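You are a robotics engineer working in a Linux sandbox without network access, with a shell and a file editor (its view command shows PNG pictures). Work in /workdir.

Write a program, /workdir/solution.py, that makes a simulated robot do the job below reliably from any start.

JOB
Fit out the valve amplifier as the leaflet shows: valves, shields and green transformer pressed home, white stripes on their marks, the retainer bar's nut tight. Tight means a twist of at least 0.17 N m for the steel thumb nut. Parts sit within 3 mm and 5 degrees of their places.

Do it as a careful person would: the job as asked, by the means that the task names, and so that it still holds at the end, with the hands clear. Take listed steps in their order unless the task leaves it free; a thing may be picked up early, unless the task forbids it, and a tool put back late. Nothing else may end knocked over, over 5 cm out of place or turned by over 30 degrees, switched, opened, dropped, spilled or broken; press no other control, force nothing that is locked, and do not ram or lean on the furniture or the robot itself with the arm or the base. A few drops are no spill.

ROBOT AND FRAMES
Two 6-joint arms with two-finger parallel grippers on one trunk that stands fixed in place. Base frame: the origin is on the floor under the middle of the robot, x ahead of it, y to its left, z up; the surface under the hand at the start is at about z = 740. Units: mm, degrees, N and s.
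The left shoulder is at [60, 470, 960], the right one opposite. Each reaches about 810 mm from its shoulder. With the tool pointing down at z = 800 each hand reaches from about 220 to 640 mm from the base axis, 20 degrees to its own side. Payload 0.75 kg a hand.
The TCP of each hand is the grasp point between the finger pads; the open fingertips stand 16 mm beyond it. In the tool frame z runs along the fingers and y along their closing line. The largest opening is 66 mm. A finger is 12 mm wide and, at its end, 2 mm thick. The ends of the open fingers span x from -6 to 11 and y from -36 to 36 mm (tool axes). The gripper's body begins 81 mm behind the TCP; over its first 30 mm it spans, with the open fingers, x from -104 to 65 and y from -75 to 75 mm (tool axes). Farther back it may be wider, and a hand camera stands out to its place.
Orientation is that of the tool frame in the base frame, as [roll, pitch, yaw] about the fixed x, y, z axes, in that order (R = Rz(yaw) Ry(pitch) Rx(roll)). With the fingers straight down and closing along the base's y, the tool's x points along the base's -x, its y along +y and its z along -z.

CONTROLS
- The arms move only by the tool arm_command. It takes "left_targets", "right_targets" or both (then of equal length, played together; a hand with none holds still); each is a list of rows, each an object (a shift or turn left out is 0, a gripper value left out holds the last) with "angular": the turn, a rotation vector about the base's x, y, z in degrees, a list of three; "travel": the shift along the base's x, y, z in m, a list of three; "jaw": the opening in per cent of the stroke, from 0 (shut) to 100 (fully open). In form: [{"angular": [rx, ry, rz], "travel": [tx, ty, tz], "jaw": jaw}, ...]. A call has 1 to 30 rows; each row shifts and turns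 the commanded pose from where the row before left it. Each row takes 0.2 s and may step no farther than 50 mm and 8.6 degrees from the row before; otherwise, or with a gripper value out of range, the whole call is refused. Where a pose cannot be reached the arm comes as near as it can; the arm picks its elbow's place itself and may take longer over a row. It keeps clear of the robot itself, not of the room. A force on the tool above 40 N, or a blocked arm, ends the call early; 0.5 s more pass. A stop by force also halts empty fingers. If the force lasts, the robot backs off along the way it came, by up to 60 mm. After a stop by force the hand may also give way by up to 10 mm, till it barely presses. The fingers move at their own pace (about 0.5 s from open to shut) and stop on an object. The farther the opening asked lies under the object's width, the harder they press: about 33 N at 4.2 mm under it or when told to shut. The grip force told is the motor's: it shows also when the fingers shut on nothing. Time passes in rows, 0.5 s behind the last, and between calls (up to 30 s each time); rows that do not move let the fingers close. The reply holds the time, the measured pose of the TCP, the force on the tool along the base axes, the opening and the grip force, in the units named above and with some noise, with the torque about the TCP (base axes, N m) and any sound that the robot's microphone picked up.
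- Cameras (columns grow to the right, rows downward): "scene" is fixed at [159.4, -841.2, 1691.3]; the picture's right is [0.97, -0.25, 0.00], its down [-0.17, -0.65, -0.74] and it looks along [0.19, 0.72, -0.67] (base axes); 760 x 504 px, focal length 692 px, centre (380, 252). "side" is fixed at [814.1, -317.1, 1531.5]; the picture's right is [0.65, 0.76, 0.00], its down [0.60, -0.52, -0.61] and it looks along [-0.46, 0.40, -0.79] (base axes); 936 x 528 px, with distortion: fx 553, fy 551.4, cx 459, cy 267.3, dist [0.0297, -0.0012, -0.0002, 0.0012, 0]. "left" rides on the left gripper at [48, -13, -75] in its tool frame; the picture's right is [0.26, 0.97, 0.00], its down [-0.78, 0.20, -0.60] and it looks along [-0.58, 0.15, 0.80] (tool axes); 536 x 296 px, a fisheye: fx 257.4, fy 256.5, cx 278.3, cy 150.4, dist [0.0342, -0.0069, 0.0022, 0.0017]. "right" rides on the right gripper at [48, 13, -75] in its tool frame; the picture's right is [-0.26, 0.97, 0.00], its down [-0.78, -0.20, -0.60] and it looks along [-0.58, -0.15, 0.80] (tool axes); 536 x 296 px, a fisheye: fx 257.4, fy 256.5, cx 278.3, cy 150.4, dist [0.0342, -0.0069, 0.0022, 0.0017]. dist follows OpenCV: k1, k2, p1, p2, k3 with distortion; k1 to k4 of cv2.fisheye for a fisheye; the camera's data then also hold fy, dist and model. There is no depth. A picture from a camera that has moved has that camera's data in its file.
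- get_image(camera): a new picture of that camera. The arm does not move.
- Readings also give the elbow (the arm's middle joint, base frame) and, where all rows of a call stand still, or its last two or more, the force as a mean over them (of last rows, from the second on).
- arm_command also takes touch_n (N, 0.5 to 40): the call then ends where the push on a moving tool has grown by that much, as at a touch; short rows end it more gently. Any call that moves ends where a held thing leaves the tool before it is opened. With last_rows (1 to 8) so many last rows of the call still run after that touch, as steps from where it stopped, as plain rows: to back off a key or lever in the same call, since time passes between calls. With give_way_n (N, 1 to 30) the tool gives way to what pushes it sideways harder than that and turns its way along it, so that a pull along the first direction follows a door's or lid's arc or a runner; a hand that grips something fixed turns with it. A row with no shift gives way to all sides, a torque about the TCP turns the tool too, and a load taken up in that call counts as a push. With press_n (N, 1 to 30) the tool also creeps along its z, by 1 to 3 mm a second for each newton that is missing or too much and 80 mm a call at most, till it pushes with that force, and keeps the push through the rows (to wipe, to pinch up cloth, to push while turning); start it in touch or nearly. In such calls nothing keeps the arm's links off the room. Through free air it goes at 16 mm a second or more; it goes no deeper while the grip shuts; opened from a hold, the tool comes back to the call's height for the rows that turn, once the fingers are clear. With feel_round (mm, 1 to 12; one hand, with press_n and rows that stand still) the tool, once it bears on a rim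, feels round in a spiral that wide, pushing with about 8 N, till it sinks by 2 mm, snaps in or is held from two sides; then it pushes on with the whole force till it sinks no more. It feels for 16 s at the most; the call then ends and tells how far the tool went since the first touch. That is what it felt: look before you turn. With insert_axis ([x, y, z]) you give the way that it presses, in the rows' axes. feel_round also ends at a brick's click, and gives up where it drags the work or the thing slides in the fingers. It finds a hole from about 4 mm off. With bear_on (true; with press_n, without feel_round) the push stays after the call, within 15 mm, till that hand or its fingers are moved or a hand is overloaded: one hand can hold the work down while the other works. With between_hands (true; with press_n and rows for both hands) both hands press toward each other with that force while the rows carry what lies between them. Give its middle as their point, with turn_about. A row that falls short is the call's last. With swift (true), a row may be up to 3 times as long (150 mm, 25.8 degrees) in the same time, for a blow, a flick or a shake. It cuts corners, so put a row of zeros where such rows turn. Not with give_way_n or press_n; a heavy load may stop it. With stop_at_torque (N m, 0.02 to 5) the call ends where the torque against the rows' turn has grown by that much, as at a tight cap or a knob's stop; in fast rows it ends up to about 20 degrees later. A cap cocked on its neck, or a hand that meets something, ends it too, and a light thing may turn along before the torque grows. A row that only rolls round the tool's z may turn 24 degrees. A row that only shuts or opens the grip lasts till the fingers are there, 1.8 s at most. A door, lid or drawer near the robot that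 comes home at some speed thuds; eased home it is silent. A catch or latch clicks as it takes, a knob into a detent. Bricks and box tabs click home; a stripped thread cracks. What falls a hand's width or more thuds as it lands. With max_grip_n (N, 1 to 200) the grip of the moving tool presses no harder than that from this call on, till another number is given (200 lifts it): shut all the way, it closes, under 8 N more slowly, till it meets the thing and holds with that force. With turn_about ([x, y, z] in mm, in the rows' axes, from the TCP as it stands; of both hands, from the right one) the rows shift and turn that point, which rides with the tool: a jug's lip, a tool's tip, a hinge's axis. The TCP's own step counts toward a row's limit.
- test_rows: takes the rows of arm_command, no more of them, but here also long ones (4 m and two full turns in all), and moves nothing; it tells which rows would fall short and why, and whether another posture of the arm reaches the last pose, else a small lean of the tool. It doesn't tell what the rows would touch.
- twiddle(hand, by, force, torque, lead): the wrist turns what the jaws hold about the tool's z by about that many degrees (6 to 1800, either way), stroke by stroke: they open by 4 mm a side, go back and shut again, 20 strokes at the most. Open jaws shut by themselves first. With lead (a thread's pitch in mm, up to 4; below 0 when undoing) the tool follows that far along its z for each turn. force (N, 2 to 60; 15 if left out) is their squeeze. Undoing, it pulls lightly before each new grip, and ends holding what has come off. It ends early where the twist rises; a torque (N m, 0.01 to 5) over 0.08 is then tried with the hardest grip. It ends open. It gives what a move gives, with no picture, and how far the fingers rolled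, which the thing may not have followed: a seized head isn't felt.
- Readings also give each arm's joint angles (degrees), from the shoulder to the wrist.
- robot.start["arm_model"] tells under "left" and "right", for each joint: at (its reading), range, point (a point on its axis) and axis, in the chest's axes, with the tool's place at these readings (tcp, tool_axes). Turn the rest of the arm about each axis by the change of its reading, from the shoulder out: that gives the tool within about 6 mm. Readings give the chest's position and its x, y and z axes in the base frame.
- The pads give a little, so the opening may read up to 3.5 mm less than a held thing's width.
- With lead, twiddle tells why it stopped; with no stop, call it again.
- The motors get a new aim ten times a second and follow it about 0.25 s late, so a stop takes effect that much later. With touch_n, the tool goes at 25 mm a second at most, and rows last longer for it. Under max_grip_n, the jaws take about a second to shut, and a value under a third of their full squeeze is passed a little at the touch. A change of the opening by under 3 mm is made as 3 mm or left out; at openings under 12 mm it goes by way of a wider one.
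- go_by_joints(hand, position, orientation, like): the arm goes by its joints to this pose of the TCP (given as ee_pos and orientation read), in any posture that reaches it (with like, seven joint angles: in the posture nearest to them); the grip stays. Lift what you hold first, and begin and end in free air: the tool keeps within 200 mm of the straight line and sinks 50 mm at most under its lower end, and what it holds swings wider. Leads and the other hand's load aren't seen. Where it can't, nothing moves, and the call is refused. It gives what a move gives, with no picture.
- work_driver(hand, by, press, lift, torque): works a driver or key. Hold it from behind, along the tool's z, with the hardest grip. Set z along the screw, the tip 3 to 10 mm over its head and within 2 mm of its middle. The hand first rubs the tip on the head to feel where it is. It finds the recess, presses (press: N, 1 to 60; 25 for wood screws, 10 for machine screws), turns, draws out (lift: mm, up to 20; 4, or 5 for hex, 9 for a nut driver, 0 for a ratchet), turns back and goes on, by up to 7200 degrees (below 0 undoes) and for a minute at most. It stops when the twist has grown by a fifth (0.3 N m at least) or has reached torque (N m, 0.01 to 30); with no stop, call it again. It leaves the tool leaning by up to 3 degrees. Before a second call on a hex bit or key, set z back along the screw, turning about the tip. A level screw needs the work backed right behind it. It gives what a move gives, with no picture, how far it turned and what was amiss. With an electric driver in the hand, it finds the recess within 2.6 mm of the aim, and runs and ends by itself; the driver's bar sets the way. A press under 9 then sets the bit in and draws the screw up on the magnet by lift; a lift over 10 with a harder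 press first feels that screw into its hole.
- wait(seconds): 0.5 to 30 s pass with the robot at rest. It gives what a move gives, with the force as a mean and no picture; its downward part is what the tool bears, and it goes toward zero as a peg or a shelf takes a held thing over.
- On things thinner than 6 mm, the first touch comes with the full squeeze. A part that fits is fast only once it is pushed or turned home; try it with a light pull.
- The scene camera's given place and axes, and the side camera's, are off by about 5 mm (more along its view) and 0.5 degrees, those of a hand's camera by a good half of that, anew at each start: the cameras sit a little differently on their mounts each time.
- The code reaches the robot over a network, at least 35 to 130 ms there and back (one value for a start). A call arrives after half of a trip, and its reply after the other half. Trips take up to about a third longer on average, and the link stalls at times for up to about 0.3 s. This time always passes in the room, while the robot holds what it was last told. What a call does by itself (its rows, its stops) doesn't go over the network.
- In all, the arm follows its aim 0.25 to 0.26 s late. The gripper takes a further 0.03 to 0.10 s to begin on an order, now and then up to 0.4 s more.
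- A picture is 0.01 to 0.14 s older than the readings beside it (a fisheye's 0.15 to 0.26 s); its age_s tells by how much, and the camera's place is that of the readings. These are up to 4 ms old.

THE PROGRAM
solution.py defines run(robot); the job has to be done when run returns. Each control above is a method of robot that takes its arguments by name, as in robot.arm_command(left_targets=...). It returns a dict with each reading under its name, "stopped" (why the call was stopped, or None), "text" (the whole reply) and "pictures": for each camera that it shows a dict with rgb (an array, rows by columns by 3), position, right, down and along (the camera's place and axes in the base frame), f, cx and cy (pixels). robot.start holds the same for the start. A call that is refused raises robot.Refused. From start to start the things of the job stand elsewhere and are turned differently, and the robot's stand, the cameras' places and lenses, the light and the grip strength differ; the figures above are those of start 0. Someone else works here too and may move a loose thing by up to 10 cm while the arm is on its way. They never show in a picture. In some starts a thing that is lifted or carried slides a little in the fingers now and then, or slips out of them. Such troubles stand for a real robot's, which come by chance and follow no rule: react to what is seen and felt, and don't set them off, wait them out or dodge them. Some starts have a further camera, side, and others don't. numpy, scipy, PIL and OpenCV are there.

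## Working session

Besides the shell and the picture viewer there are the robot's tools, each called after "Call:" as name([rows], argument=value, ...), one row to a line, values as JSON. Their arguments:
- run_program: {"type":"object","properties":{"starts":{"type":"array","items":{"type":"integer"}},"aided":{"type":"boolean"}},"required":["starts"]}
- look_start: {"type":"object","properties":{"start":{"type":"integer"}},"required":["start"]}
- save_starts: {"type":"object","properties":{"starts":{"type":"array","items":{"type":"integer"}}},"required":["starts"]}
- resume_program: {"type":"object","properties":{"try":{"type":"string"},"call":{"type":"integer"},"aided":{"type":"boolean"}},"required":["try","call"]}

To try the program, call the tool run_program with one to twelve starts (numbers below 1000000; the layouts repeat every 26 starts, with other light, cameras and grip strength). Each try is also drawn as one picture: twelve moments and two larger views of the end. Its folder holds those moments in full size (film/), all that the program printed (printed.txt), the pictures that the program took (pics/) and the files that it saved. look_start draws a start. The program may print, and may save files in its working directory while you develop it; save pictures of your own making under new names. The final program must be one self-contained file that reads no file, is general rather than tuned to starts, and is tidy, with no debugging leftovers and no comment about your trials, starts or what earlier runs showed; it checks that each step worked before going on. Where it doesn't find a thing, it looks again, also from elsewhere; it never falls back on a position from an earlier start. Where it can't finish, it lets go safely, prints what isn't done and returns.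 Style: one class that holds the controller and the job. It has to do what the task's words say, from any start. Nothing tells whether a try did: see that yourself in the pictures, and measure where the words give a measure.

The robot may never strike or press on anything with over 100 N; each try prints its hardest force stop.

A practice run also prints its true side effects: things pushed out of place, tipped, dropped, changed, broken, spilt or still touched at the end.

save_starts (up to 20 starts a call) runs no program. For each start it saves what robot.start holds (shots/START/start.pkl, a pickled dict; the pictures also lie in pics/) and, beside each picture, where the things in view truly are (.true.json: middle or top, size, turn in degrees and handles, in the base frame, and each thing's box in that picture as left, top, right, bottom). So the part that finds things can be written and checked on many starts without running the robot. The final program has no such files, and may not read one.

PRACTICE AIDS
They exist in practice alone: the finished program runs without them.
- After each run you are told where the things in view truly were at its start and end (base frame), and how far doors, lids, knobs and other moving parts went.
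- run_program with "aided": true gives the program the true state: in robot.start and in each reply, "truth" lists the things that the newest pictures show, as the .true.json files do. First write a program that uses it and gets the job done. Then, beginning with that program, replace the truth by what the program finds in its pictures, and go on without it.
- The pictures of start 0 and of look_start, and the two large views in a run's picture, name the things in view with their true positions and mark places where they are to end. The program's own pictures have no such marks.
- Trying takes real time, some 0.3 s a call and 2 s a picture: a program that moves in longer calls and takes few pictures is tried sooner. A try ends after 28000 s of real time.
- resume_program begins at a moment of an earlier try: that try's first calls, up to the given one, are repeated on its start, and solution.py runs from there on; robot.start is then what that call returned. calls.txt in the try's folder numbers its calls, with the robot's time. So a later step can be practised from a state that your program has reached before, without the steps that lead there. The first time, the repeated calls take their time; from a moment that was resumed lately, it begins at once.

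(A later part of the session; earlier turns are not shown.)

```bash
cd /workdir; cat src/30_amp.py src/35_parts.py
```

```text
    # ---------------------------------------------------------------- the amplifier and the calibration

    def on_amp(self, x, y, z, amp=None):
        place, axes = amp or self.amp
        return place + axes @ (x, y, z - DECK)

    def amp_solids(self, amp=None):
        """Rows of x, y, yaw, half length, half width, corner radius and top."""
        yaw = bearing((amp or self.amp)[1][:, 0])
        shapes = [((0, 1), *DECK_HALF, 0, DECK), (MAINS, *MAINS_HALF, 0, MAINS_TOP), (POST, 0, 0, 5.0, POST_SHOULDER), (POST, 0, 0, 3.0, POST_TOP)]
        shapes += [(spot, 0, 0, RINGS[kind][1], RIM) for kind, spots in SOCKETS.items() for spot in spots]
        return np.array([[*self.on_amp(*spot, DECK, amp)[:2], yaw, *rest] for spot, *rest in shapes])

    @staticmethod
    def distance(points, solids):
        """From each point to the nearest of the solids, which all stand on the bench."""
        xs, ys, zs = np.moveaxis(points, -1, 0).astype(np.float32, order="C")
        nearest = np.full(xs.shape, 99.0, np.float32)
        for x, y, yaw, half_x, half_y, radius, top in np.array(solids).tolist():
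            dx, dy, above = xs - x, ys - y, zs - top
            if half_x or half_y:
                cos, sin = compass(yaw)[:2].tolist()
                dx, dy = np.abs(dx * cos + dy * sin) - half_x, np.abs(dy * cos - dx * sin) - half_y
                aside = np.sqrt(np.maximum(dx, 0) ** 2 + np.maximum(dy, 0) ** 2) + np.minimum(np.maximum(dx, dy), 0) - radius
            else:
                aside = np.sqrt(dx * dx + dy * dy) - radius
            outside = np.sqrt(np.maximum(aside, 0) ** 2 + np.maximum(above, 0) ** 2)
            nearest = np.minimum(nearest, outside + np.minimum(np.maximum(aside, above), 0))
        return nearest

    @staticmethod
    def in_sight(eye, points, solids, margin=0.5):
        """Whether the line from each point to the eye clears the solids."""
        way = unit(eye - points)
        start, clear = points + 7.0 * way, np.ones(len(points), bool)
        for x, y, yaw, half_x, half_y, radius, top in solids:
            length = (top + margin - start[:, 2]) / np.maximum(way[:, 2], 0.05)
            origin, ahead = (start - (x, y, 0.0)) @ spin(2, yaw)[:, :2], way @ spin(2, yaw)[:, :2] + 1e-9
            if half_x or half_y:
                half = (np.array([half_x, half_y]) + radius + margin) * np.sign(ahead)
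                enter, leave = (-half - origin) / ahead, (half - origin) / ahead
                clear &= np.maximum(np.maximum(*enter.T), 0.0) > np.minimum(np.minimum(*leave.T), length)
            else:
                nearest = np.clip(-np.sum(origin * ahead, axis=1) / np.sum(ahead * ahead, axis=1), 0.0, length)
                clear &= (length < 0.0) | (np.hypot(*(origin + nearest[:, None] * ahead).T) > radius + margin)
        return clear

    @staticmethod
    def segment(start, end, count, across):
        start, end = np.array(start, float), np.array(end, float)
        points = start + np.linspace(0.12, 0.88, count)[:, None] * (end - start)
        return points, np.tile(unit(end - start), (count, 1)), np.tile(np.array(across, float), (count, 1))

    @staticmethod
    def circle(centre, radius, count, outward=1.0):
        angles = np.arange(count) * 360.0 / count
        return np.array(centre, float) + radius * compass(angles), compass(angles + 90.0), outward * compass(angles)

    def amp_outline(self, eye):
        """Edges of the bare amplifier about the middle of its deck: points, along, outward, layer, least fall."""
        edges = []
        for kind, spots in SOCKETS.items():
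            for x, y in spots:
                inner, outer = RINGS[kind]
                edges.append((*self.circle((x, y, RIM - DECK), outer, 20), "white", 0.1))
                edges.append((*self.circle((x, y, RIM - DECK), inner, 14, -1.0), "white", 0.1))
                for side in (-1, 1) if kind != "small" else ():
                    edges.append((*self.segment((x + 2.5 * side, y - 25, 0.2), (x + 2.5 * side, y - 35, 0.2), 4, (side, 0, 0)), "white", 0.1))
        for out in ((1, 0, 0), (-1, 0, 0), (0, 1, 0), (0, -1, 0)):
            middle, half = np.append(DECK_HALF, 0) * out + (0, 1, -1.8), np.append(DECK_HALF, 0) * (1 - np.abs(out))
            facing = (eye - middle) @ out
            if facing < 0:
                edges.append((*self.segment(middle - 1.2 * half, middle + 1.2 * half, int(half.sum() / 3), out), "red", 0.08))
            elif facing > 25:
                middle = middle - 1.7 * np.array(out) - 2.1 * UP
                edges.append((*self.segment(middle - 1.2 * half, middle + 1.2 * half, int(half.sum() / 3), out), "light", 0.02))
        return edges

    def landmarks(self, view, amp):
        """The edges of the amplifier and of its fitted parts that nothing hides from a camera."""
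        place, axes = amp
        eye, groups, visible = (view.place - place) @ axes, [], []
        groups.append((None, self.amp_outline(eye)))
        for part in self.parts:
            if part.home and part.kind in ("green", "large", "shield"):
                foot = np.append(part.home, SHAPES[part.kind].home - DECK)
                groups.append((part, [(points[exposed] + foot, along[exposed], across[exposed], name, 0.05) for (points, along, across, exposed), (_, name, _, slack)
                                      in zip(self.outline(part.kind, eye - foot), LOOKS[part.kind]) if slack < 0.5]))
        for owner, edges in groups:
            others = [part.solid for part in self.parts if part is not view.arm.holds and not (owner and part.home == owner.home)]
            solids = np.vstack([self.amp_solids(amp)[1:], *others])
            for points, along, across, name, least in edges:
                free = self.in_sight(view.place, place + points @ axes.T, solids, 1.0)
                visible += [(points[free], along[free], across[free], name, least)] * int(free.any())
        return visible

    def sight_amp(self, views, amp, spread, reaches):
        """Fits the amplifier's pose to some pictures, starting from a guess."""
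        def posed(values):
            return amp[0] + values[:3], twist(values[3:]) @ amp[1]

        values, outlines = np.zeros(6), [self.landmarks(view, amp) for view in views]
        for reach in reaches:
            place, axes = posed(values)
            tracks, expected = [], 0
            for view, edges in zip(views, outlines):
                traces = [self.trace(view, place + points @ axes.T, (along @ axes.T, across @ axes.T), name, least, reach)
                          for points, along, across, name, least in edges]
                found, normals, clear, shown = (np.concatenate(column) for column in zip(*traces))
                tracks.append((view, np.vstack([edge[0] for edge in edges])[clear], found[clear], normals[clear]))
                expected += np.sum(shown)
            values, information, misses = self.adjust(lambda values: self.edge_misses(tracks, *posed(values)),
                                                      values, np.zeros(6), np.repeat(spread, 3), 0.25 * reach, 2)
        count = np.sum(np.abs(misses) < 1.0)
        return Record(view=views[0], amp=posed(values), information=information, share=count / max(expected, 20), count=count)

    def level_map(self, view, name, height, xs, ys):
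        """A layer as it would lie on a level, rows along x and columns along y, and where it is seen."""
        pixels = self.project(view, self.grid(xs, ys, height))
        return self.sample(self.layer(view, name), pixels), self.sample(self.layer(view, "open"), pixels)

    def search_amp(self, views, yaws=range(0, 360, 4)):
        """The best match of the amplifier's plan anywhere on the bench."""
        xs, ys, near = np.arange(200.0, 800.0, 3.0), np.arange(-450.0, 450.0, 3.0), np.arange(-150.0, 151.0, 3.0)
        maps = np.zeros((len(xs), len(ys), 3), np.float32)
        for view in views:
            for index, (name, height, level, gain) in enumerate((("red", DECK, 0.3, 5.0), ("white", RIM, 1.1, 4.0), ("light", DECK + 20, 0.45, 6.0))):
                values, seen = self.level_map(view, name, height, xs, ys)
                maps[..., index] += np.clip((values - level) * gain, -1, 1) * seen
        best = (-np.inf, None)
        for yaw in yaws:
            local = np.stack(np.meshgrid(near, near, indexing="ij"), -1) @ spin(2, yaw)[:2, :2]
            beyond = np.max(np.abs(local) - DECK_HALF, axis=-1)
            mains = np.max(np.abs(local - MAINS) - MAINS_HALF, axis=-1) < 0
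            plan = np.zeros(local.shape[:2] + (3,), np.float32)
            plan[..., 0] = (beyond < 0) * ~mains - 1.5 * ((beyond > 0) & (beyond < 15))
            plan[..., 2] = -1.0 * mains
            for kind, spots in SOCKETS.items():
                for spot in spots:
                    off = np.linalg.norm(local - spot, axis=-1) - RINGS[kind][1]
                    plan[off < 0, 0] = -1.0
                    plan[(off < 0) & (off > -6), 1] = 2.0
            _, score, _, (column, row) = cv2.minMaxLoc(cv2.matchTemplate(maps, plan, cv2.TM_CCORR))
            if score > best[0]:
                best = (score, (np.array([xs[row] + 150.0, ys[column] + 150.0, DECK]), spin(2, yaw)))
        return best[1]

    def sight_fingers(self, view):
        """Information on how the camera sits on the hand, from the outline of the open fingertips."""
        edges = []
        for side in (1, -1):
            corners = (FINGER_OUTLINE + (0, view.gap / 2, 0)) * (1, side, 1)
            edges += [self.segment(corners[0], corners[1], 10, (1, 0, 0)), self.segment(corners[2], corners[3], 6, (0, -side, 1)),
                      self.segment(corners[3], corners[4], 10, (-1, -side, 0))]
        points, along, across = (np.vstack(column) for column in zip(*edges))
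        place, axes = view.mount

        def posed(values):
            return place + axes @ values[:3], axes @ twist(values[3:])

        shifts = np.stack(np.meshgrid(np.arange(-7.0, 8), np.arange(-7.0, 8), np.arange(-12.0, 13, 2)), -1).reshape(-1, 3)
        normals = unit(self.project(view, points + across, view.mount) - self.project(view, points, view.mount))
        pixels = self.project(view, points - (shifts @ axes.T)[:, None], view.mount)
        light = np.log(self.layer(view, "light") + 0.1)
        contrast = np.clip(self.sample(light, pixels + 2 * normals) - self.sample(light, pixels - 2 * normals), -0.5, 0.8)
        values = np.append(shifts[contrast.sum(1).argmax()], np.zeros(3))
        for reach in (4, 2):
            found, normals, clear, _ = self.trace(view, points, (along, across), "-light", 0.05, reach, posed(values), False)
            values, information, misses = self.adjust(lambda values: np.sum((self.project(view, points, posed(values)) - found) * normals, axis=1) * clear,
                                                      values, np.zeros(6), np.array([2, 2, 4, 0.25, 0.25, 0.25]), 0.3)
        if np.sum(clear & (np.abs(misses) < 0.6)) >= 32:
            view.arm.tips.append((values, information))
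            view.arm.error[9:] = values if len(view.arm.tips) == 1 else view.arm.error[9:]
            view.layers.pop("open")
            self.place_view(view)

    @staticmethod
    def whitener(information, floor):
        """Matrix that turns a misfit into standard deviations, for data that also have this floor of noise."""
        return np.linalg.inv(np.linalg.cholesky(np.linalg.inv(information + 1e-6 * np.eye(6)) + np.diag(np.square(floor))))

    def add_sighting(self, sighting):
        view = sighting.view
        sighting.relative = ((sighting.amp[0] - view.place) @ view.axes, view.axes.T @ sighting.amp[1])
        sighting.weight = self.whitener(sighting.information, np.repeat([0.5, 0.12], 3))
        self.sightings.append(sighting)

    def calibrate(self):
        """Solves for the errors of both arms and the amplifier's pose from all sightings."""
        arms = list(self.arms.values())
        tips = [(arm, values, self.whitener(information, np.repeat([0.3, 0.1], 3))) for arm in arms for values, information in arm.tips]

        def misfit(values):
            arms[0].error, arms[1].error = values[:15].copy(), values[15:30].copy()
            self.amp = (np.append(values[30:32], DECK), spin(2, values[32]))
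            misses = [weight @ (arm.error[9:] - seen) for arm, seen, weight in tips]
            for sighting in self.sightings:
                view = sighting.view
                self.place_view(view)
                place, axes = view.place + view.axes @ sighting.relative[0], view.axes @ sighting.relative[1]
                misses.append(sighting.weight @ np.append(place - self.amp[0], np.degrees(cv2.Rodrigues(axes @ self.amp[1].T)[0])))
            return np.concatenate(misses)

        start = np.concatenate([arms[0].error, arms[1].error, self.amp[0][:2], [bearing(self.amp[1][:, 0])]])
        spread = np.concatenate([[0.8, 0.8, 0.8, 3, 3, 3, 1.5, 1.5, 1.5, 2, 2, 4, 0.25, 0.25, 0.25]] * 2 + [[100, 100, 30]])
        return self.adjust(misfit, start, np.append(np.zeros(30), start[30:]), spread, 1.0, 2)[2]


    # ---------------------------------------------------------------- finding the parts

    @staticmethod
    def outline(kind, eye):
        """For each piece of a thing seen from `eye`: outline points, the ways along and out, and which are exposed."""
        ahead = unit(LOOKS[kind][0][0].mean(0) - eye)
        aside = unit(np.cross(ahead, (0.01, 0.02, 1.0)))
        basis = np.column_stack([aside, np.cross(ahead, aside)])

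        def flat(points):
            return (100.0 * (points - eye) @ basis / ((points - eye) @ ahead)[:, None]).astype(np.float32)

        hulls = [points[cv2.convexHull(flat(points), returnPoints=False)[:, 0]] for points, *_ in LOOKS[kind]]
        edges = []
        for hull, (_, name, count, _) in zip(hulls, LOOKS[kind]):
            loop = np.vstack([hull, hull[:1]])
            run = np.append(0.0, np.cumsum(np.linalg.norm(np.diff(flat(loop), axis=0), axis=1)))
            stops = (np.arange(count) + 0.5) * run[-1] / count
            points = np.column_stack([np.interp(stops, run, column) for column in loop.T])
            along = unit(np.diff(loop, axis=0))[np.searchsorted(run, stops) - 1]
            across = unit(np.cross(along, points - eye))
            across *= np.sign(np.sum(across * (points - hull.mean(0)), axis=1))[:, None]
            exposed = np.full(count, np.ptp(hull[:, 2]) > 0.1 or unit(eye - hull.mean(0))[2] > 0.25)
            for other, look in zip(hulls, LOOKS[kind]):
                if other is not hull and (look[1] == name == "-light" or look is LOOKS[kind][0] and look[1] == "edge" and name != "-edge"):
                    exposed &= [cv2.pointPolygonTest(flat(other), spot, True) < 0.0 for spot in flat(points + 1.5 * across).tolist()]
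            edges.append((points, along, across, exposed))
        return edges

    def showing(self, views, point):
        """The views that have a point near enough and within their open area."""
< truncated lines 240-261 >
...ew in views:
            far = np.linalg.norm(middles - view.place, axis=1)
            seen = np.flatnonzero((self.sample(self.layer(view, "open"), self.project(view, middles)) > 0.99) & (far < 480.0))
            seen = seen[self.in_sight(view.place, middles[seen], solids)]
            eyes = unit(np.einsum("ni,nij->nj", view.place - middles[seen], frames[seen]))
            bins = np.minimum(np.degrees(np.arcsin(eyes[:, 2])) // 10 + 9, 17).astype(int)
            facing = frames[seen] @ spin(2, bearing(eyes) * (slopes[0] < 0))
            score, count = np.zeros(len(seen)), np.zeros(len(seen))
            for index, (_, name, _, _) in enumerate(LOOKS[kind]):
                points, _, across, exposed = (np.array(column)[:, ::2] for column in zip(*(edges[index] for edges in self.outlines[kind])))
                pairs = np.concatenate([points - grain * across, points + grain * across], 1)[bins]
                pixels = self.project(view, feet[seen, None] + pairs @ np.swapaxes(facing, 1, 2))
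                step = self.step(view, name, *np.split(pixels, 2, 1)) - 0.05 * (name == "any")
                usable = exposed[bins] & np.logical_and(*np.split(self.sample(self.layer(view, "open"), pixels) > 0.99, 2, 1))
                score += np.sum(np.clip(step / 0.3, -1.0, 1.0) * usable, axis=1)
                count += usable.sum(1)
            trust = (300.0 / far[seen]) ** 2 / 25.0
            total[seen] += trust * score
            weight[seen] += trust * count
        return total / weight

    def fit(self, views, kind, foot, frame, spread, reaches=(5, 3, 2), pivot=0.0, solids=None, basis=np.eye(3)):
        """Fits a thing's pose to its edges, from a guess that may be off by `spread` (shifts along a basis, turns about a pivot)."""
        centre, pieces = foot + frame @ (pivot * UP if np.ndim(pivot) == 0 else pivot), np.eye(len(LOOKS[kind]))

        def posed(values):
            turn = twist(basis @ values[3:6])
            return centre + basis @ values[:3] + turn @ (foot - centre), turn @ frame

        values, spread = np.zeros(6 + len(pieces)), np.append(spread, np.full(len(pieces), 0.5))
        for reach in reaches:
            place, axes = posed(values)
            tracks, swells, expected = [], [], 0
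            for view in views:
                scale = view.focal[0] / np.linalg.norm(place + axes @ LOOKS[kind][0][0].mean(0) - view.place)
                for (points, along, across, exposed), (_, name, _, slack), piece in zip(self.outline(kind, (view.place - place) @ axes), LOOKS[kind], pieces):
                    spots, weight = place + points @ axes.T, 1.0 / np.hypot(1.0, 2.0 * slack * scale)
                    found, normals, clear, shown = self.trace(view, spots, (along @ axes.T, across @ axes.T), name, 0.035, reach + round(slack * scale))
                    if solids is not None:
                        exposed = exposed & self.in_sight(view.place, spots, solids)
                    if kind in STRIPES:
                        exposed = exposed & ((np.abs(bearing(points)) > 40.0) | (np.abs(along[:, 2]) < 0.7))
                    use = clear & exposed
                    expected += np.sum(shown & exposed)
                    tracks.append((view, points[use], found[use], weight * normals[use]))
                    swells.append(np.tile(weight * scale * piece, (use.sum(), 1)))
            swells = np.vstack(swells)
            values, _, misses = self.adjust(lambda values: self.edge_misses(tracks, *posed(values)) + swells @ values[6:],
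                                            values, 0.0 * values, spread / 2.0, 0.25 * reach, 2)
        foot, frame = posed(values)
        share = np.sum(np.abs(misses) < 1.0) / max(expected, 20)
        score = self.match(views, kind, foot[None], frame[None], 2.0 if len(views) > 2 else 1.5, () if solids is None else solids)[0] + share / 2
        return Record(foot=foot, frame=frame, share=share, score=score, change=values)

    @staticmethod
    def grid(xs, ys, height):
        return np.stack([*np.meshgrid(xs, ys, indexing="ij"), np.full((len(xs), len(ys)), height)], -1)

    def find_bench(self, views):
        """Finds the bay between the two tapes, the bench's front edge and the foot of the leaflet."""
        xs, ys = np.arange(200.0, 800.0, 3.0), self.amp[0][1] + np.arange(-480.0, 400.0, 2.0)
        light = np.minimum(self.consensus(views, "light", self.grid(xs, ys, TABLE)), 2.0)
        ridge = np.clip(light - np.maximum(np.roll(light, 6, 1), np.roll(light, -6, 1)), 0.0, 0.2)[(xs > 290) & (xs < 650)].mean(0)
        pairs = np.interp(ys - BAY_HALF, ys, ridge) + np.interp(ys + BAY_HALF, ys, ridge)
        self.middle = ys[np.argmax(pairs * (np.abs(ys - self.amp[0][1]) < 170.0))]
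        bay = light[:, np.abs(ys - self.middle) < 170.0]
        self.front = xs[np.argmax(np.mean(np.abs(bay - 1.0) < 0.22, axis=1) > 0.5)]
        paper = (np.mean(bay > 1.15, axis=1) > 0.3) & (xs > 600.0)
        self.back = xs[paper.argmax()] - 4.0 if paper.any() else 740.0

    def home_in(self, views, kind, foot, frame, step, count, solids):
        """The best match among the poses a few steps aside of this one; the nearer ones are preferred a little."""
        tell, steps = TELLTALES[kind][0], step * np.arange(-count, count + 1.0)
        turns = np.arange(-15.0, 16.0, 5.0) if frame[2, 2] < 0.7 else np.arange(-4.0, 5.0, 2.0) if kind == "bar" else np.zeros(1)
        frames = np.tile(spin(2, turns) @ frame, (len(steps) ** 2, 1, 1))
        shifts = np.repeat(self.grid(steps, steps, 0.0).reshape(-1, 3), len(turns), axis=0)
        feet = foot + shifts + tell * (frame[:, 2] - frames[:, :, 2])
        best = np.argmax(self.match(views, kind, feet, frames, max(step, 2.0), solids) - 0.006 * np.linalg.norm(shifts, axis=1))
        return feet[best], frames[best]

    def cap_signs(self, views, foot, frame, solids):
        """Evidence that a lying small valve has its cap where this pose has it: that end is the darker one."""
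        patch = self.grid(np.linspace(17.5, 22.0, 4), np.linspace(-5.0, 5.0, 5), 0.0).reshape(-1, 3) @ spin(2, bearing(frame[:, 2])).T
        middle, total = foot + SMALL_MIDDLE * frame[:, 2], 0.0
        for view in views:
            shades = []
            for points in (middle + patch, middle - patch):
                pixels = self.project(view, points)
                seen = (self.sample(self.layer(view, "open"), pixels) > 0.99) & self.in_sight(view.place, points, solids)
                shades += [np.log(np.median(self.sample(self.layer(view, "light"), pixels[seen])) + 0.1)] if seen.mean() > 0.6 else []
            trust = (1.0 - (unit(middle - view.place) @ frame[:, 2]) ** 2) ** 3 * min(200.0 / np.linalg.norm(middle - view.place), 1.5)
            total += trust * np.clip(shades[1] - shades[0], -0.4, 0.4) if len(shades) == 2 else 0.0
        return total

    def refine(self, views, kind, foot, frame, step, count, spread, solids, sense=0.0):
        """A thing's pose and score from a guess that may be some steps off.

        One that lies is also tried end for end; `sense` is the evidence so far that it lies the guessed way round."""
        guesses, fits, lying = [(foot, frame, sense)], [], frame[2, 2] < 0.7
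        if lying:
            guesses.append((foot + (2.0 * SMALL_MIDDLE if kind == "small" else SHAPES[kind].height + 5.0) * frame[:, 2], spin(2, 180.0) @ frame, -sense))
        for *guess, sense in guesses:
            fit = self.fit(views, kind, *self.home_in(views, kind, *guess, step, count, solids), spread, (3, 2), TELLTALES[kind][0], solids)
            fit.sense = sense + (self.cap_signs(views, fit.foot, fit.frame, solids) if lying and kind == "small" else 0.0)
            fits.append(fit)
        best = max(fits, key=lambda fit: fit.score + fit.sense)
        best.sense = best.sense + best.score - np.mean([fit.score + fit.sense for fit in fits])
        return best

    def new_part(self, kind, foot, frame, score, sense=0.0):
        part = Record(kind=kind, score=score, sense=sense, seat=None, home=None, others=None, doubt=GUESS, looked=np.zeros(360), moves=0, misses=0, tried=[], turned=0.0)
        part.foot, part.frame, part.inside, part.gripped = foot, frame, (foot, frame), (foot, frame)
        part.solid = self.solid_of(kind, foot, frame) if kind in SHAPES else None
        return part

    def candidates(self, views, kind, xs, ys, lying, solids):
        """The best few poses of a kind of thing over a patch of the bench, standing or lying."""
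        tell, name, least, grain = TELLTALES[kind]
        if lying:
            levels, frames = [TABLE + SHAPES[kind].radius], spin(2, np.arange(0.0, 360.0, 20.0)) @ spin(1, 90.0)
        else:
            levels = [TABLE + tell + lift for lift in {"bar": [12.0], "shield": [0.0], "nut": [0.0], "rack": [0.0]}.get(kind, [0.0, 12.5])]
            frames = spin(2, np.arange(0.0, 180.0, 6.0) if kind in ("bar", "rack") else np.zeros(1))
        step = grain * (1.5 if lying else 1.0)
        cells = np.array([self.grid(np.arange(*xs, step), np.arange(*ys, step), level) for level in levels])
        values = np.nan_to_num(self.consensus(views, name.lstrip("-"), cells), posinf=float(name[0] == "-"))
        if name[0] == "-":
            values = np.minimum(ndimage.grey_closing(values, (1, 13, 13)), 1.0 if kind in ("small", "large") else 1.3) - values
        elif kind in ("bar", "rack"):
            values = ndimage.uniform_filter(values, (1, 7, 7))
        cells = cells[(values > least) & (np.minimum(self.distance(cells, solids), self.beside(cells)) > (6.0 if lying else 0.0))]
        frames = np.tile(frames, (len(cells), 1, 1))
        cells = np.repeat(cells, len(frames) // max(len(cells), 1), axis=0)
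        feet = cells - tell * frames[:, :, 2]
        scores, found = self.match(views, kind, feet, frames, grain, solids), []
        while len(found) < 3 + 2 * COUNTS.get(kind, 0) and scores.max(initial=0.0) > 0.12:
            best = scores.argmax()
            scores[np.hypot(*(cells - cells[best]).T[:2]) < 6.0 * grain] = 0.0
            how = (4, (3, 3, 2, 2, 2, 5)) if lying else (2, (8, 8, 8, 0.2, 0.2, 8))
            fit = self.refine(self.showing(views, cells[best]), kind, feet[best], frames[best], step / 2.5, *how, solids)
            found.append(self.new_part(kind, fit.foot, fit.frame, fit.score, fit.sense))
        return found

    def find_parts(self, views, xs, ys):
        """Adds the parts that are still unaccounted for, as far as they show on this patch of the bench."""
        for kind in ("bar", "green", "large", "shield", "small", "nut"):
            missing = COUNTS[kind] - sum(part.kind == kind for part in self.parts)
            if not missing:
                continue
            solids = self.solids()
            found = self.candidates(views, kind, xs, ys, False, solids)
            if kind == "small" or kind in ("green", "large") and sum(part.score > 0.9 for part in found) < missing:
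                found += self.candidates(views, kind, xs, ys, True, solids)
            for part in sorted(found, key=lambda part: -part.score):
                axis = part.foot + np.linspace(0.45, 0.9, 5)[:, None] * SHAPES[kind].height * part.frame[:, 2]
                apart = self.distance(axis, self.solids()).min() > min(SHAPES[kind].radius, 12.0) - (8.0 if self.lies(part) else 4.0)
                if missing and apart and part.score > (0.7 if kind == "nut" else 0.55):
                    self.parts.append(part)
                    missing -= 1
            for view in views:
                view.layers = {name: view.layers[name] for name in ("open", "grey") if name in view.layers}

    def find_fixtures(self, views):
        """Finds the rack, and how high the things of the neighbouring bays stand."""
        racks = self.candidates(views, "rack", (self.front + 50.0, self.back - 50.0), (self.middle - 220.0, self.middle + 220.0), False, self.amp_solids())
        for rack in sorted((rack for rack in racks if rack.score > 0.55), key=lambda rack: -rack.score)[:1]:
            self.fixtures.append(np.array([*rack.foot[:2], bearing(rack.frame[:, 0]), 105.0, 55.0, 0.0, TABLE + 22.0]))
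        xs, ys, zs = (FIELD_LOW[axis] + FIELD_STEP * np.arange(FIELD_SIZE[axis]) for axis in range(3))
        beside = np.abs(np.abs(ys - self.middle) - BAY_HALF - 110.0) < 90.0
        taken = np.zeros(FIELD_SIZE, bool)
        taken[:, beside, 0] = ((xs > self.front + 10.0) & (xs < self.back))[:, None]
        for level in np.flatnonzero(zs < TABLE + 110.0)[1:]:
            cells = self.grid(xs, ys[beside], zs[level])[taken[:, beside, level - 1]]
            stays = np.zeros(taken[:, beside, level].shape, bool)
            stays[taken[:, beside, level - 1]] = self.consensus(views, "vivid", cells, 0.2) > 0.3
            taken[:, beside, level] = ndimage.binary_opening(stays, np.ones((3, 3)))
        taken[..., 0] = False
        self.field = (ndimage.distance_transform_edt(~taken) * FIELD_STEP - FIELD_STEP / 2).astype(np.float32)

    def beside(self, points):
        """From each point to the things of the neighbouring bays."""
        cells = np.clip(np.rint((points - FIELD_LOW) / FIELD_STEP), 0, np.array(FIELD_SIZE) - 1).astype(np.int16)
        return self.field[cells[..., 0], cells[..., 1], cells[..., 2]]

    def stripe_signs(self, views, kind, foot, frame, solids):
        """For each degree round a keyed part's own axes: how much it looks like the stripe, and how well it is seen."""
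        angles = np.arange(360.0)
        total, weight = np.zeros(360), np.zeros(360)
        for view in views:
            for radii, heights, flank, square in STRIPES[kind]:
                points = foot + (np.array(radii)[..., None] * compass(angles)[:, None] + np.array(heights)[..., None] * UP) @ frame.T
                normals = (compass(angles) if np.ndim(heights) else np.tile(UP, (360, 1))) @ frame.T
                pixels, middles = self.project(view, points), points.mean(1)
                facing = np.sum(normals * unit((view.place - middles) @ (np.eye(3) - np.ndim(heights) * np.outer(frame[:, 2], frame[:, 2]))), axis=1)
                shade = self.sample(self.layer(view, "white" if kind == "large" else "green"), pixels) * (1.0 if kind == "large" else -1.0)
                inside = ndimage.uniform_filter1d(shade, 7, axis=0, mode="wrap")
                ridge = np.quantile(inside - np.maximum(np.roll(shade, flank, 0), np.roll(shade, -flank, 0)), 0.35, axis=1)
                width = np.linalg.norm(np.roll(pixels, 6, 0) - np.roll(pixels, -6, 0), axis=2).mean(1)
                seen = (self.sample(self.layer(view, "open"), pixels).min(1) > 0.99) & (facing > square) & self.in_sight(view.place, middles, solids, 2.5)
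                trust = seen * np.clip(width / 6.0 - 0.25, 0.0, 1.0) * np.clip(np.linalg.norm(pixels[:, 0] - pixels[:, -1], axis=1) / 12.0, 0.0, 1.0)
                total += trust * np.clip(ridge, -0.05, 0.3)
                weight += trust
        return total, weight
```

```bash
cd /workdir; cat src/70_handle.py
```

```text
    # ---------------------------------------------------------------- taking, holding and letting go

    def put_at(self, part, foot, frame):
        part.foot, part.frame, part.solid = foot, frame, self.solid_of(part.kind, foot, frame)

    @staticmethod
    def hand_for(part, foot, frame):
        """The tool pose that puts a held part at this pose."""
        axes = frame @ part.inside[1].T
        return foot - axes @ part.inside[0], axes

    def held_pose(self, arm, inside=None):
        place, axes = self.tool_pose(arm)
        foot, frame = inside or arm.holds.inside
        return place + axes @ foot, axes @ frame

    def hold_as(self, arm, foot, frame):
        """Notes where the held part is in the hand."""
        part, (place, axes) = arm.holds, self.tool_pose(arm)
        part.inside = ((foot - place) @ axes, axes.T @ frame)
        part.cloud = part.inside[0] + self.cloud_of(part.kind) @ part.inside[1].T

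    def past_load(self, view):
        """The view with the held part blanked out."""
        mask = self.open_area(view)
        if view.arm.holds:
            corners = self.project(view, view.arm.holds.cloud, self.mounted(view.arm, view.mount))
            hull = cv2.convexHull(np.rint(np.clip(corners, -2000, 2000)).astype(np.int32))
            cv2.polylines(cv2.fillConvexPoly(mask, hull, 0.0), [hull], True, 0.0, 9)
        return Record(**{**vars(view), "layers": {**view.layers, "open": mask}})

    def best_view(self, arm, places, axes, worth, points, solids):
        """Of some tool poses, the clear one that shows most of these points and is worth most besides."""
        view, camera = self.past_load(Record(**{**vars(arm.view), "gap": arm.gap})), self.mounted(arm)
        seen = self.sample(cv2.erode(view.layers["open"], np.ones((13, 13)), borderValue=0), self.project(view, (points - places[:, None]) @ axes, camera))
        joints, stretch = self.inverse(arm, places, axes)
        worth = worth - 9.0 * ((stretch > 599.0) | (joints[:, 4] < 9.0) | np.any((joints < JOINT_LOW) | (joints > JOINT_HIGH), axis=1))
        best = np.argsort(-np.minimum(seen.mean(1), 0.95) - worth)[:1500]
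        eyes = np.repeat(places[best] + axes[best] @ camera[0], len(points), axis=0)
        seen[best] *= self.in_sight(eyes, np.tile(points, (len(best), 1)), solids).reshape(len(best), -1)
        score = np.minimum(seen.mean(1), 0.95) + worth
        best = best[np.argsort(-score[best])[:200]]
        room = self.clearance(arm, places[best], axes[best], arm.gap, self.solids(arm.holds), arm.holds and arm.holds.cloud)
        score = score[best] - 0.05 * np.maximum(10.0 - room, 0.0) - 2.0 * (room < 3.0)
        best = best[score.argmax()]
        return Record(arm=arm, score=score.max(), joints=self.joints_for(arm, places[best], axes[best]))

    def vantage(self, arm, place, axes, points, solids):
        """Joint angles near a tool pose, and no lower, from which the camera sees most of these points."""
        ways = np.meshgrid(np.arange(-30.0, 151.0, 15.0), np.arange(-60.0, 61.0, 20.0), np.arange(0.0, 61.0, 20.0), np.arange(0.0, 37.0, 12.0))
        ways = np.stack(ways, -1).reshape(-1, 4)
        places, axes = place + ways[:, :3] @ spin(2, bearing(axes[:, 1]) + 90.0).T, axes @ spin(1, ways[:, 3])
        return self.best_view(arm, places, axes, -np.linalg.norm(ways * (1, 1, 1, 2.5), axis=1) / 500.0, points, solids).joints

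    def lookout(self, part):
        """The best view, for either free hand, of the side of a part on which its stripe is thought to be."""
        ways = np.meshgrid(np.arange(-75.0, 76.0, 15.0), np.arange(33.0, 70.0, 9.0), (130.0, 165.0, 200.0), np.arange(0.0, 360.0, 22.5), np.arange(-15.0, 61.0, 15.0))
        turn, rise, far, heading, lean = (way.ravel() for way in ways)
        stripe, solids, views = np.outer(STRIPES[part.kind][0][1], UP) + (17.0, 0.0, 0.0), self.solids(part), []
        points = part.foot + np.vstack([stripe, stripe, rings((24.0, 30.0), (24.0, 60.0))[::8], rings((45.0, 12.0))[::8]]) @ part.frame.T
        eyes, axes = part.foot + 35.0 * UP + far[:, None] * (part.frame @ spin(2, turn) @ spin(1, -rise))[..., 0], attitude(heading, lean)
        worth = 0.5 * np.cos(np.radians(turn)) - far / 700.0 - np.abs(lean - 20.0) / 600.0 - rise / 300.0
        for arm in (arm for arm in self.arms.values() if not arm.holds):
            places = eyes - axes @ self.mounted(arm)[0]
            cramped = self.room(np.stack([eyes, places, places - 110.0 * axes[..., 2], places - HAND * axes[..., 2]]), self.solids()).min(0) < 22.0
            views.append(self.best_view(arm, places, axes, worth - cramped - np.linalg.norm(eyes - self.spot(arm), axis=1) / 3000.0, points, solids))
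        return max(views, key=lambda view: view.score)

    def confirm(self, part, views, steps):
        """Corrects the pose of a loose part by close views; tells whether it shows there."""
        solids, lying, depth = self.solids(part), self.lies(part), 2.0 if len(views) > 1 else 0.5
        level = SHAPES[part.kind].radius - TELLTALES[part.kind][0] * part.frame[2, 2] if lying else 12.0 * (part.foot[2] > TABLE + 6.0)
        spread = (4, 4, depth, 2, 2, 6) if lying else (5, 5, depth, 0.5, 0.5, 5 if part.kind == "bar" else 0.01)
        fit = self.refine(views, part.kind, np.append(part.foot[:2], TABLE + level), part.frame, 1.5, steps, spread, solids[solids[:, 6] > TABLE + 20.0], part.sense)
        part.score = fit.score
        if part.score > 0.45:
            part.sense = fit.sense
            self.put_at(part, fit.foot, fit.frame)
        return part.score > 0.45

    def forget(self, part, place):
        self.parts = [other for other in self.parts if other is not part]
        self.lost.append(place)

    def locate(self, part, views):
        """Corrects the pose of a part that is about to be taken; a seated one goes with the amplifier."""
        axis = part.frame[:, 2]
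        if part.seat:
            self.sight_again(views)
            amp = views[0].arm.amp
            self.put_at(part, np.append(self.on_amp(*part.seat, DECK, amp)[:2], part.foot[2]), amp[1] @ spin(2, bearing(amp[1].T @ part.frame[:, 0])))
        elif not self.confirm(part, views, 5 if len(views) == 1 else 3) and len(views) == 1:
            self.forget(part, part.foot)
            raise Trouble(f"a {NAMES[part.kind]} is not where it was")
        elif axis @ part.frame[:, 2] < 0.0:
            raise Trouble(f"a {NAMES[part.kind]} lies the other way round")

    def take(self, move):
        """Finds a part again from close by and grips it."""
        part, arm, move.part.merit = move.part, move.arm, move.merit
        part.inside = part.planned = ((part.foot - move.place) @ move.axes, move.axes.T @ part.frame)
        self.set_jaw(arm, self.opening_for(arm, part, move.place, move.axes), 1)
        points = part.foot + self.cloud_of(part.kind) @ part.frame.T
        self.travel(arm, self.vantage(arm, np.append(move.place[:2], part.solid[6] + 28.0), move.axes, points, self.solids(part)), rest=2)
        views, arm.amp = [self.look(arm)], self.amp
        self.locate(part, views)
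        self.reach_for(arm, part)
        views.append(self.look(arm))
        self.locate(part, views)
        self.read_stripe(part, views)
        self.clasp(arm, part)
        self.pops = []

    def lift(self, arm):
        """Lifts the held part off whatever it stands on or in."""
        part = arm.holds
        height = self.tool_pose(arm)[0][2] + (70.0 if part.seat and part.kind == "shield" else 35.0)
        part.seat = None
        self.move(arm, *self.raised(arm, arm.joints, height, 602.0), 10.0, rest=1)
        part.home, part.others, self.pops = None, None, []
        self.inspect(arm)

    def reach_for(self, arm, part):
        """Brings the open fingers down on both sides of a part."""
        pad = np.array([PAD[0], 0.0, self.depth_for(part)])
        place, axes = self.hand_for(part, part.foot, part.frame)
        above = self.raised(arm, self.joints_for(arm, place, axes), part.solid[6] + 28.0, 602.0)[0]
        self.travel(arm, self.joints_for(arm, above, axes), rest=1)
        self.settle(arm, pad, above + axes @ pad, 2.0, 8.0)
        if not self.lower(arm, pad, place + axes @ pad, axes):
            raise Trouble(f"the fingers met something over a {NAMES[part.kind]}")
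        self.settle(arm, pad, place + axes @ pad, 1.5, 2.5)

    def clasp(self, arm, part):
        """Shuts the fingers on a part, which they bring into the middle and square to themselves."""
        place, axes = self.hand_for(part, part.foot, part.frame)
        self.settle(arm, PAD, place + axes @ PAD)
        self.set_jaw(arm, 0.0)
        if abs(arm.gap - 2.0 * SHAPES[part.kind].radius + 1.0) > 3.5:
            if arm.gap < 5.0 and not part.seat:
                self.forget(part, part.foot)
            self.set_jaw(arm, 2.0 * SHAPES[part.kind].radius + OPENING + 3.0)
            raise Trouble(f"the fingers did not close on the {NAMES[part.kind]}")
        place, axes = self.tool_pose(arm)
        across = axes[:, 1] @ part.frame * ((0, 1, 0) if part.kind == "bar" else (1, 1, 0))
        turn = twist(np.degrees(np.cross(part.frame @ unit(across), axes[:, 1])))
        foot = place + turn @ (part.foot - place)
        arm.holds = part
        self.hold_as(arm, foot - ((foot - place) @ axes[:, 1]) * axes[:, 1], turn @ part.frame)
        part.gripped, part.doubt = part.inside, np.hypot(part.doubt, 1.0)

    def inspect(self, arm, carried=True):
        """Looks at the held part and corrects how it sits in the fingers, also after a slip."""
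        part, view = arm.holds, self.look(arm)
        if arm.gap < 2.0 * SHAPES[part.kind].radius - 9.0:
            arm.holds = None
            self.forget(part, view.tool[0])
            raise Trouble(f"the {NAMES[part.kind]} slipped out of the fingers")
        foot, frame = self.held_pose(arm, part.gripped)
        basis = np.column_stack([np.cross(view.tool[1][:, 1], frame[:, 2]), view.tool[1][:, 1], frame[:, 2]])
        pad = view.tool[0] + view.tool[1] @ PAD
        spread = (1.0, 1.0, 1.5, 1.5, 3.0, 1.5) if part.kind == "bar" else (0.5, 1.5, 1.5, 1.5, 0.3, 0.01)
        fit = self.fit([view], part.kind, foot, frame, spread, (5, 3, 2), (pad - foot) @ frame, None, basis)
        if carried:
            slips = np.stack(np.meshgrid(np.arange(-6.0, 6.1, 1.5), np.arange(-15.0, 6.1, 1.5), np.arange(-18.0, 18.1, 3.0)), -1).reshape(-1, 3)
            turns = basis @ spin(1, slips[:, 2]) @ basis.T
            feet, frames = pad + turns @ (foot - pad) + slips[:, :2] @ basis[:, ::2].T, turns @ frame
            size = np.linalg.norm(slips * (4.0, 1.0, 0.5 if part.kind == "bar" else 2.5), axis=1)
            best = np.argmax(self.match([view], part.kind, feet, frames, 1.5, ()) - 0.008 * size)
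            slid = self.fit([view], part.kind, feet[best], frames[best], spread, (5, 3, 2), (pad - foot) @ frame, None, basis)
            if slid.share > max(fit.share + 0.125, 0.5) and slid.score > fit.score + 0.2:
                self.hold_as(arm, slid.foot, slid.frame)
                part.gripped, fit = part.inside, slid
        if fit.share > 0.4:
            self.hold_as(arm, fit.foot, fit.frame)
        self.put_at(part, *self.held_pose(arm))
        return view

    def read_stripe(self, part, views):
        """Turns a keyed part's first axis toward its stripe as the views show it, or else toward the side that was seen least."""
        if part.kind not in STRIPES:
            return
        total, weight = self.stripe_signs(views, part.kind, part.foot, part.frame, self.solids(part))
        score = ndimage.gaussian_filter1d(total / (weight + 0.5), 2.0, mode="wrap")
        near = score.argmax() + np.arange(-10, 11)
        part.looked = part.looked + ndimage.minimum_filter1d(weight, 21, mode="wrap")
        if score.max() > 0.04 and weight[near % 360].min() > 0.3:
            angle = wrap(np.average(near, weights=np.maximum(score[near % 360] - 0.5 * score.max(), 0.0)))
            eye = (views[-1].place - part.foot) @ part.frame
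            doubt = np.hypot(0.9, 5.0 * np.sin(np.radians(bearing(eye) - angle))) + 3.0 * (len(views) > 2)
            if abs(angle) < 12.0:
                angle, doubt = angle / (1.0 + (doubt / part.doubt) ** 2), min(doubt, part.doubt)
            elif part.doubt < FAIR and part.looked[0] < 0.3:
                return
            part.looked, part.doubt = np.zeros(360), doubt
        elif part.doubt >= GUESS or part.doubt > SURE and part.looked[0] > 1.5:
            angle = np.argmax(ndimage.gaussian_filter1d(np.exp(-2.0 * part.looked), 30.0, mode="wrap"))
            part.looked, part.doubt = np.roll(part.looked, -angle), GUESS
        else:
            return
        turn = spin(2, angle)
        part.frame = part.frame @ turn
        part.inside, part.gripped = ((foot, frame @ turn) for foot, frame in (part.inside, part.gripped))

    def view_stripe(self, part):
        """Reads the stripe of a standing part with a free hand, if one can get a view of it; gives the hand."""
        view = self.lookout(part)
        arm, arm.amp = view.arm, self.amp
        if view.score > 0.0:
            self.travel(arm, view.joints, rest=3)
            views = [self.look(arm)]
            self.locate(part, views)
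            if part.seat:
                fit = self.fit(views, part.kind, part.foot, part.frame, (2.0, 2.0, 1.5, 1.0, 1.0, 0.01), (4, 2, 2), TELLTALES[part.kind][0], self.solids(part))
                self.put_at(part, fit.foot, fit.frame)
            self.read_stripe(part, views)
        return arm

    def seek_stripe(self, part):
        """Looks for the stripe of a keyed part from up to three sides, as long as that tells anything new."""
        for _ in range(3):
            before = part.frame
            if part.doubt < SURE or self.lies(part):
                return
            self.view_stripe(part)
            if part.frame[:, 0] @ before[:, 0] > 0.95:
                return

    def best_turn(self, arm, foot, frame, free=True):
        """Axes for the held part at a place that suit the hand: any turn of `frame`, the nearer the better for a stripe."""
        part = arm.holds
        turns = np.arange(-180.0, 180.0, 180.0 if part.kind == "bar" else TURN_STEP)
        frames = frame @ spin(2, turns)
        places, axes = self.hand_for(part, foot, frames)
        merit = self.rate(arm, part.kind, foot, frame, places, axes, self.solids(part))
        if part.kind in TURNED and not free:
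            merit = self.with_leeway(merit) - 0.012 * np.abs(turns) * (part.kind in STRIPES)
        return frames[merit.argmax()], merit.max()

    def opening_for(self, arm, part, place, axes):
        """How wide the fingers may open round a part at this tool pose."""
        gaps, solids = np.minimum(2.0 * SHAPES[part.kind].radius + np.arange(8.0, 25.0, 2.0), STROKE), self.solids(part)
        rooms = [self.room(place + self.finger_cloud(gap) @ axes.T, solids).min() for gap in gaps]
        return gaps[np.argmax(np.minimum(rooms, (gaps - gaps[0]) / 2.0 + 4.0) + 0.01 * gaps)]

    def release(self, arm):
        """Opens the fingers without a jerk and lifts them clear of the part."""
        part = arm.holds
        self.relax(arm, 0.8)
        self.set_jaw(arm, self.opening_for(arm, part, *self.tool_pose(arm)), 2)
        arm.holds = None
        self.rise(arm, part.solid[6] + 30.0)

    def rise(self, arm, height):
        self.move(arm, *self.raised(arm, arm.joints, height, 602.0), 10.0)

    def set_down(self, arm, spot, frame):
        """Puts the held part on the bench."""
        part = arm.holds
        frame, merit = self.best_turn(arm, spot, frame)
        self.travel(arm, self.joints_for(arm, *self.hand_for(part, spot + 22.0 * UP, frame)), rest=2)
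        self.inspect(arm)
        self.move(arm, *self.hand_for(part, spot + 7.0 * UP, frame), 6.0, rest=2)
        if self.touch_down(arm, part.inside[0], spot - 12.0 * UP) > 20.5:
            self.fixtures.append(np.array([*spot[:2], 0.0, 0.0, 0.0, 10.0, TABLE + 5.0]))
            self.lost.append(spot)
            raise self.held_up(arm)
        foot = self.held_pose(arm)[0]
        self.put_at(part, np.append(foot[:2], np.clip(foot[2], spot[2] - 3.0, spot[2] + 3.0)), frame)
        part.moves, part.tried, part.doubt = part.moves + 1, [], np.hypot(part.doubt, 2.0)
        self.release(arm)

    def put_away(self, arm):
        """Puts the held part on the free spot that suits the hand best."""
        part = arm.holds
        poses = [pose for spot in self.free_spots(part, 8) for lying in {False, self.lies(part)} for pose in self.resting_poses(part.kind, spot, lying)]
        if not poses:
            raise Trouble("there is no free spot on the bench")
        self.set_down(arm, *max(poses, key=lambda pose: self.best_turn(arm, *pose)[1] + 6.0 * pose[1][2, 2]))
```

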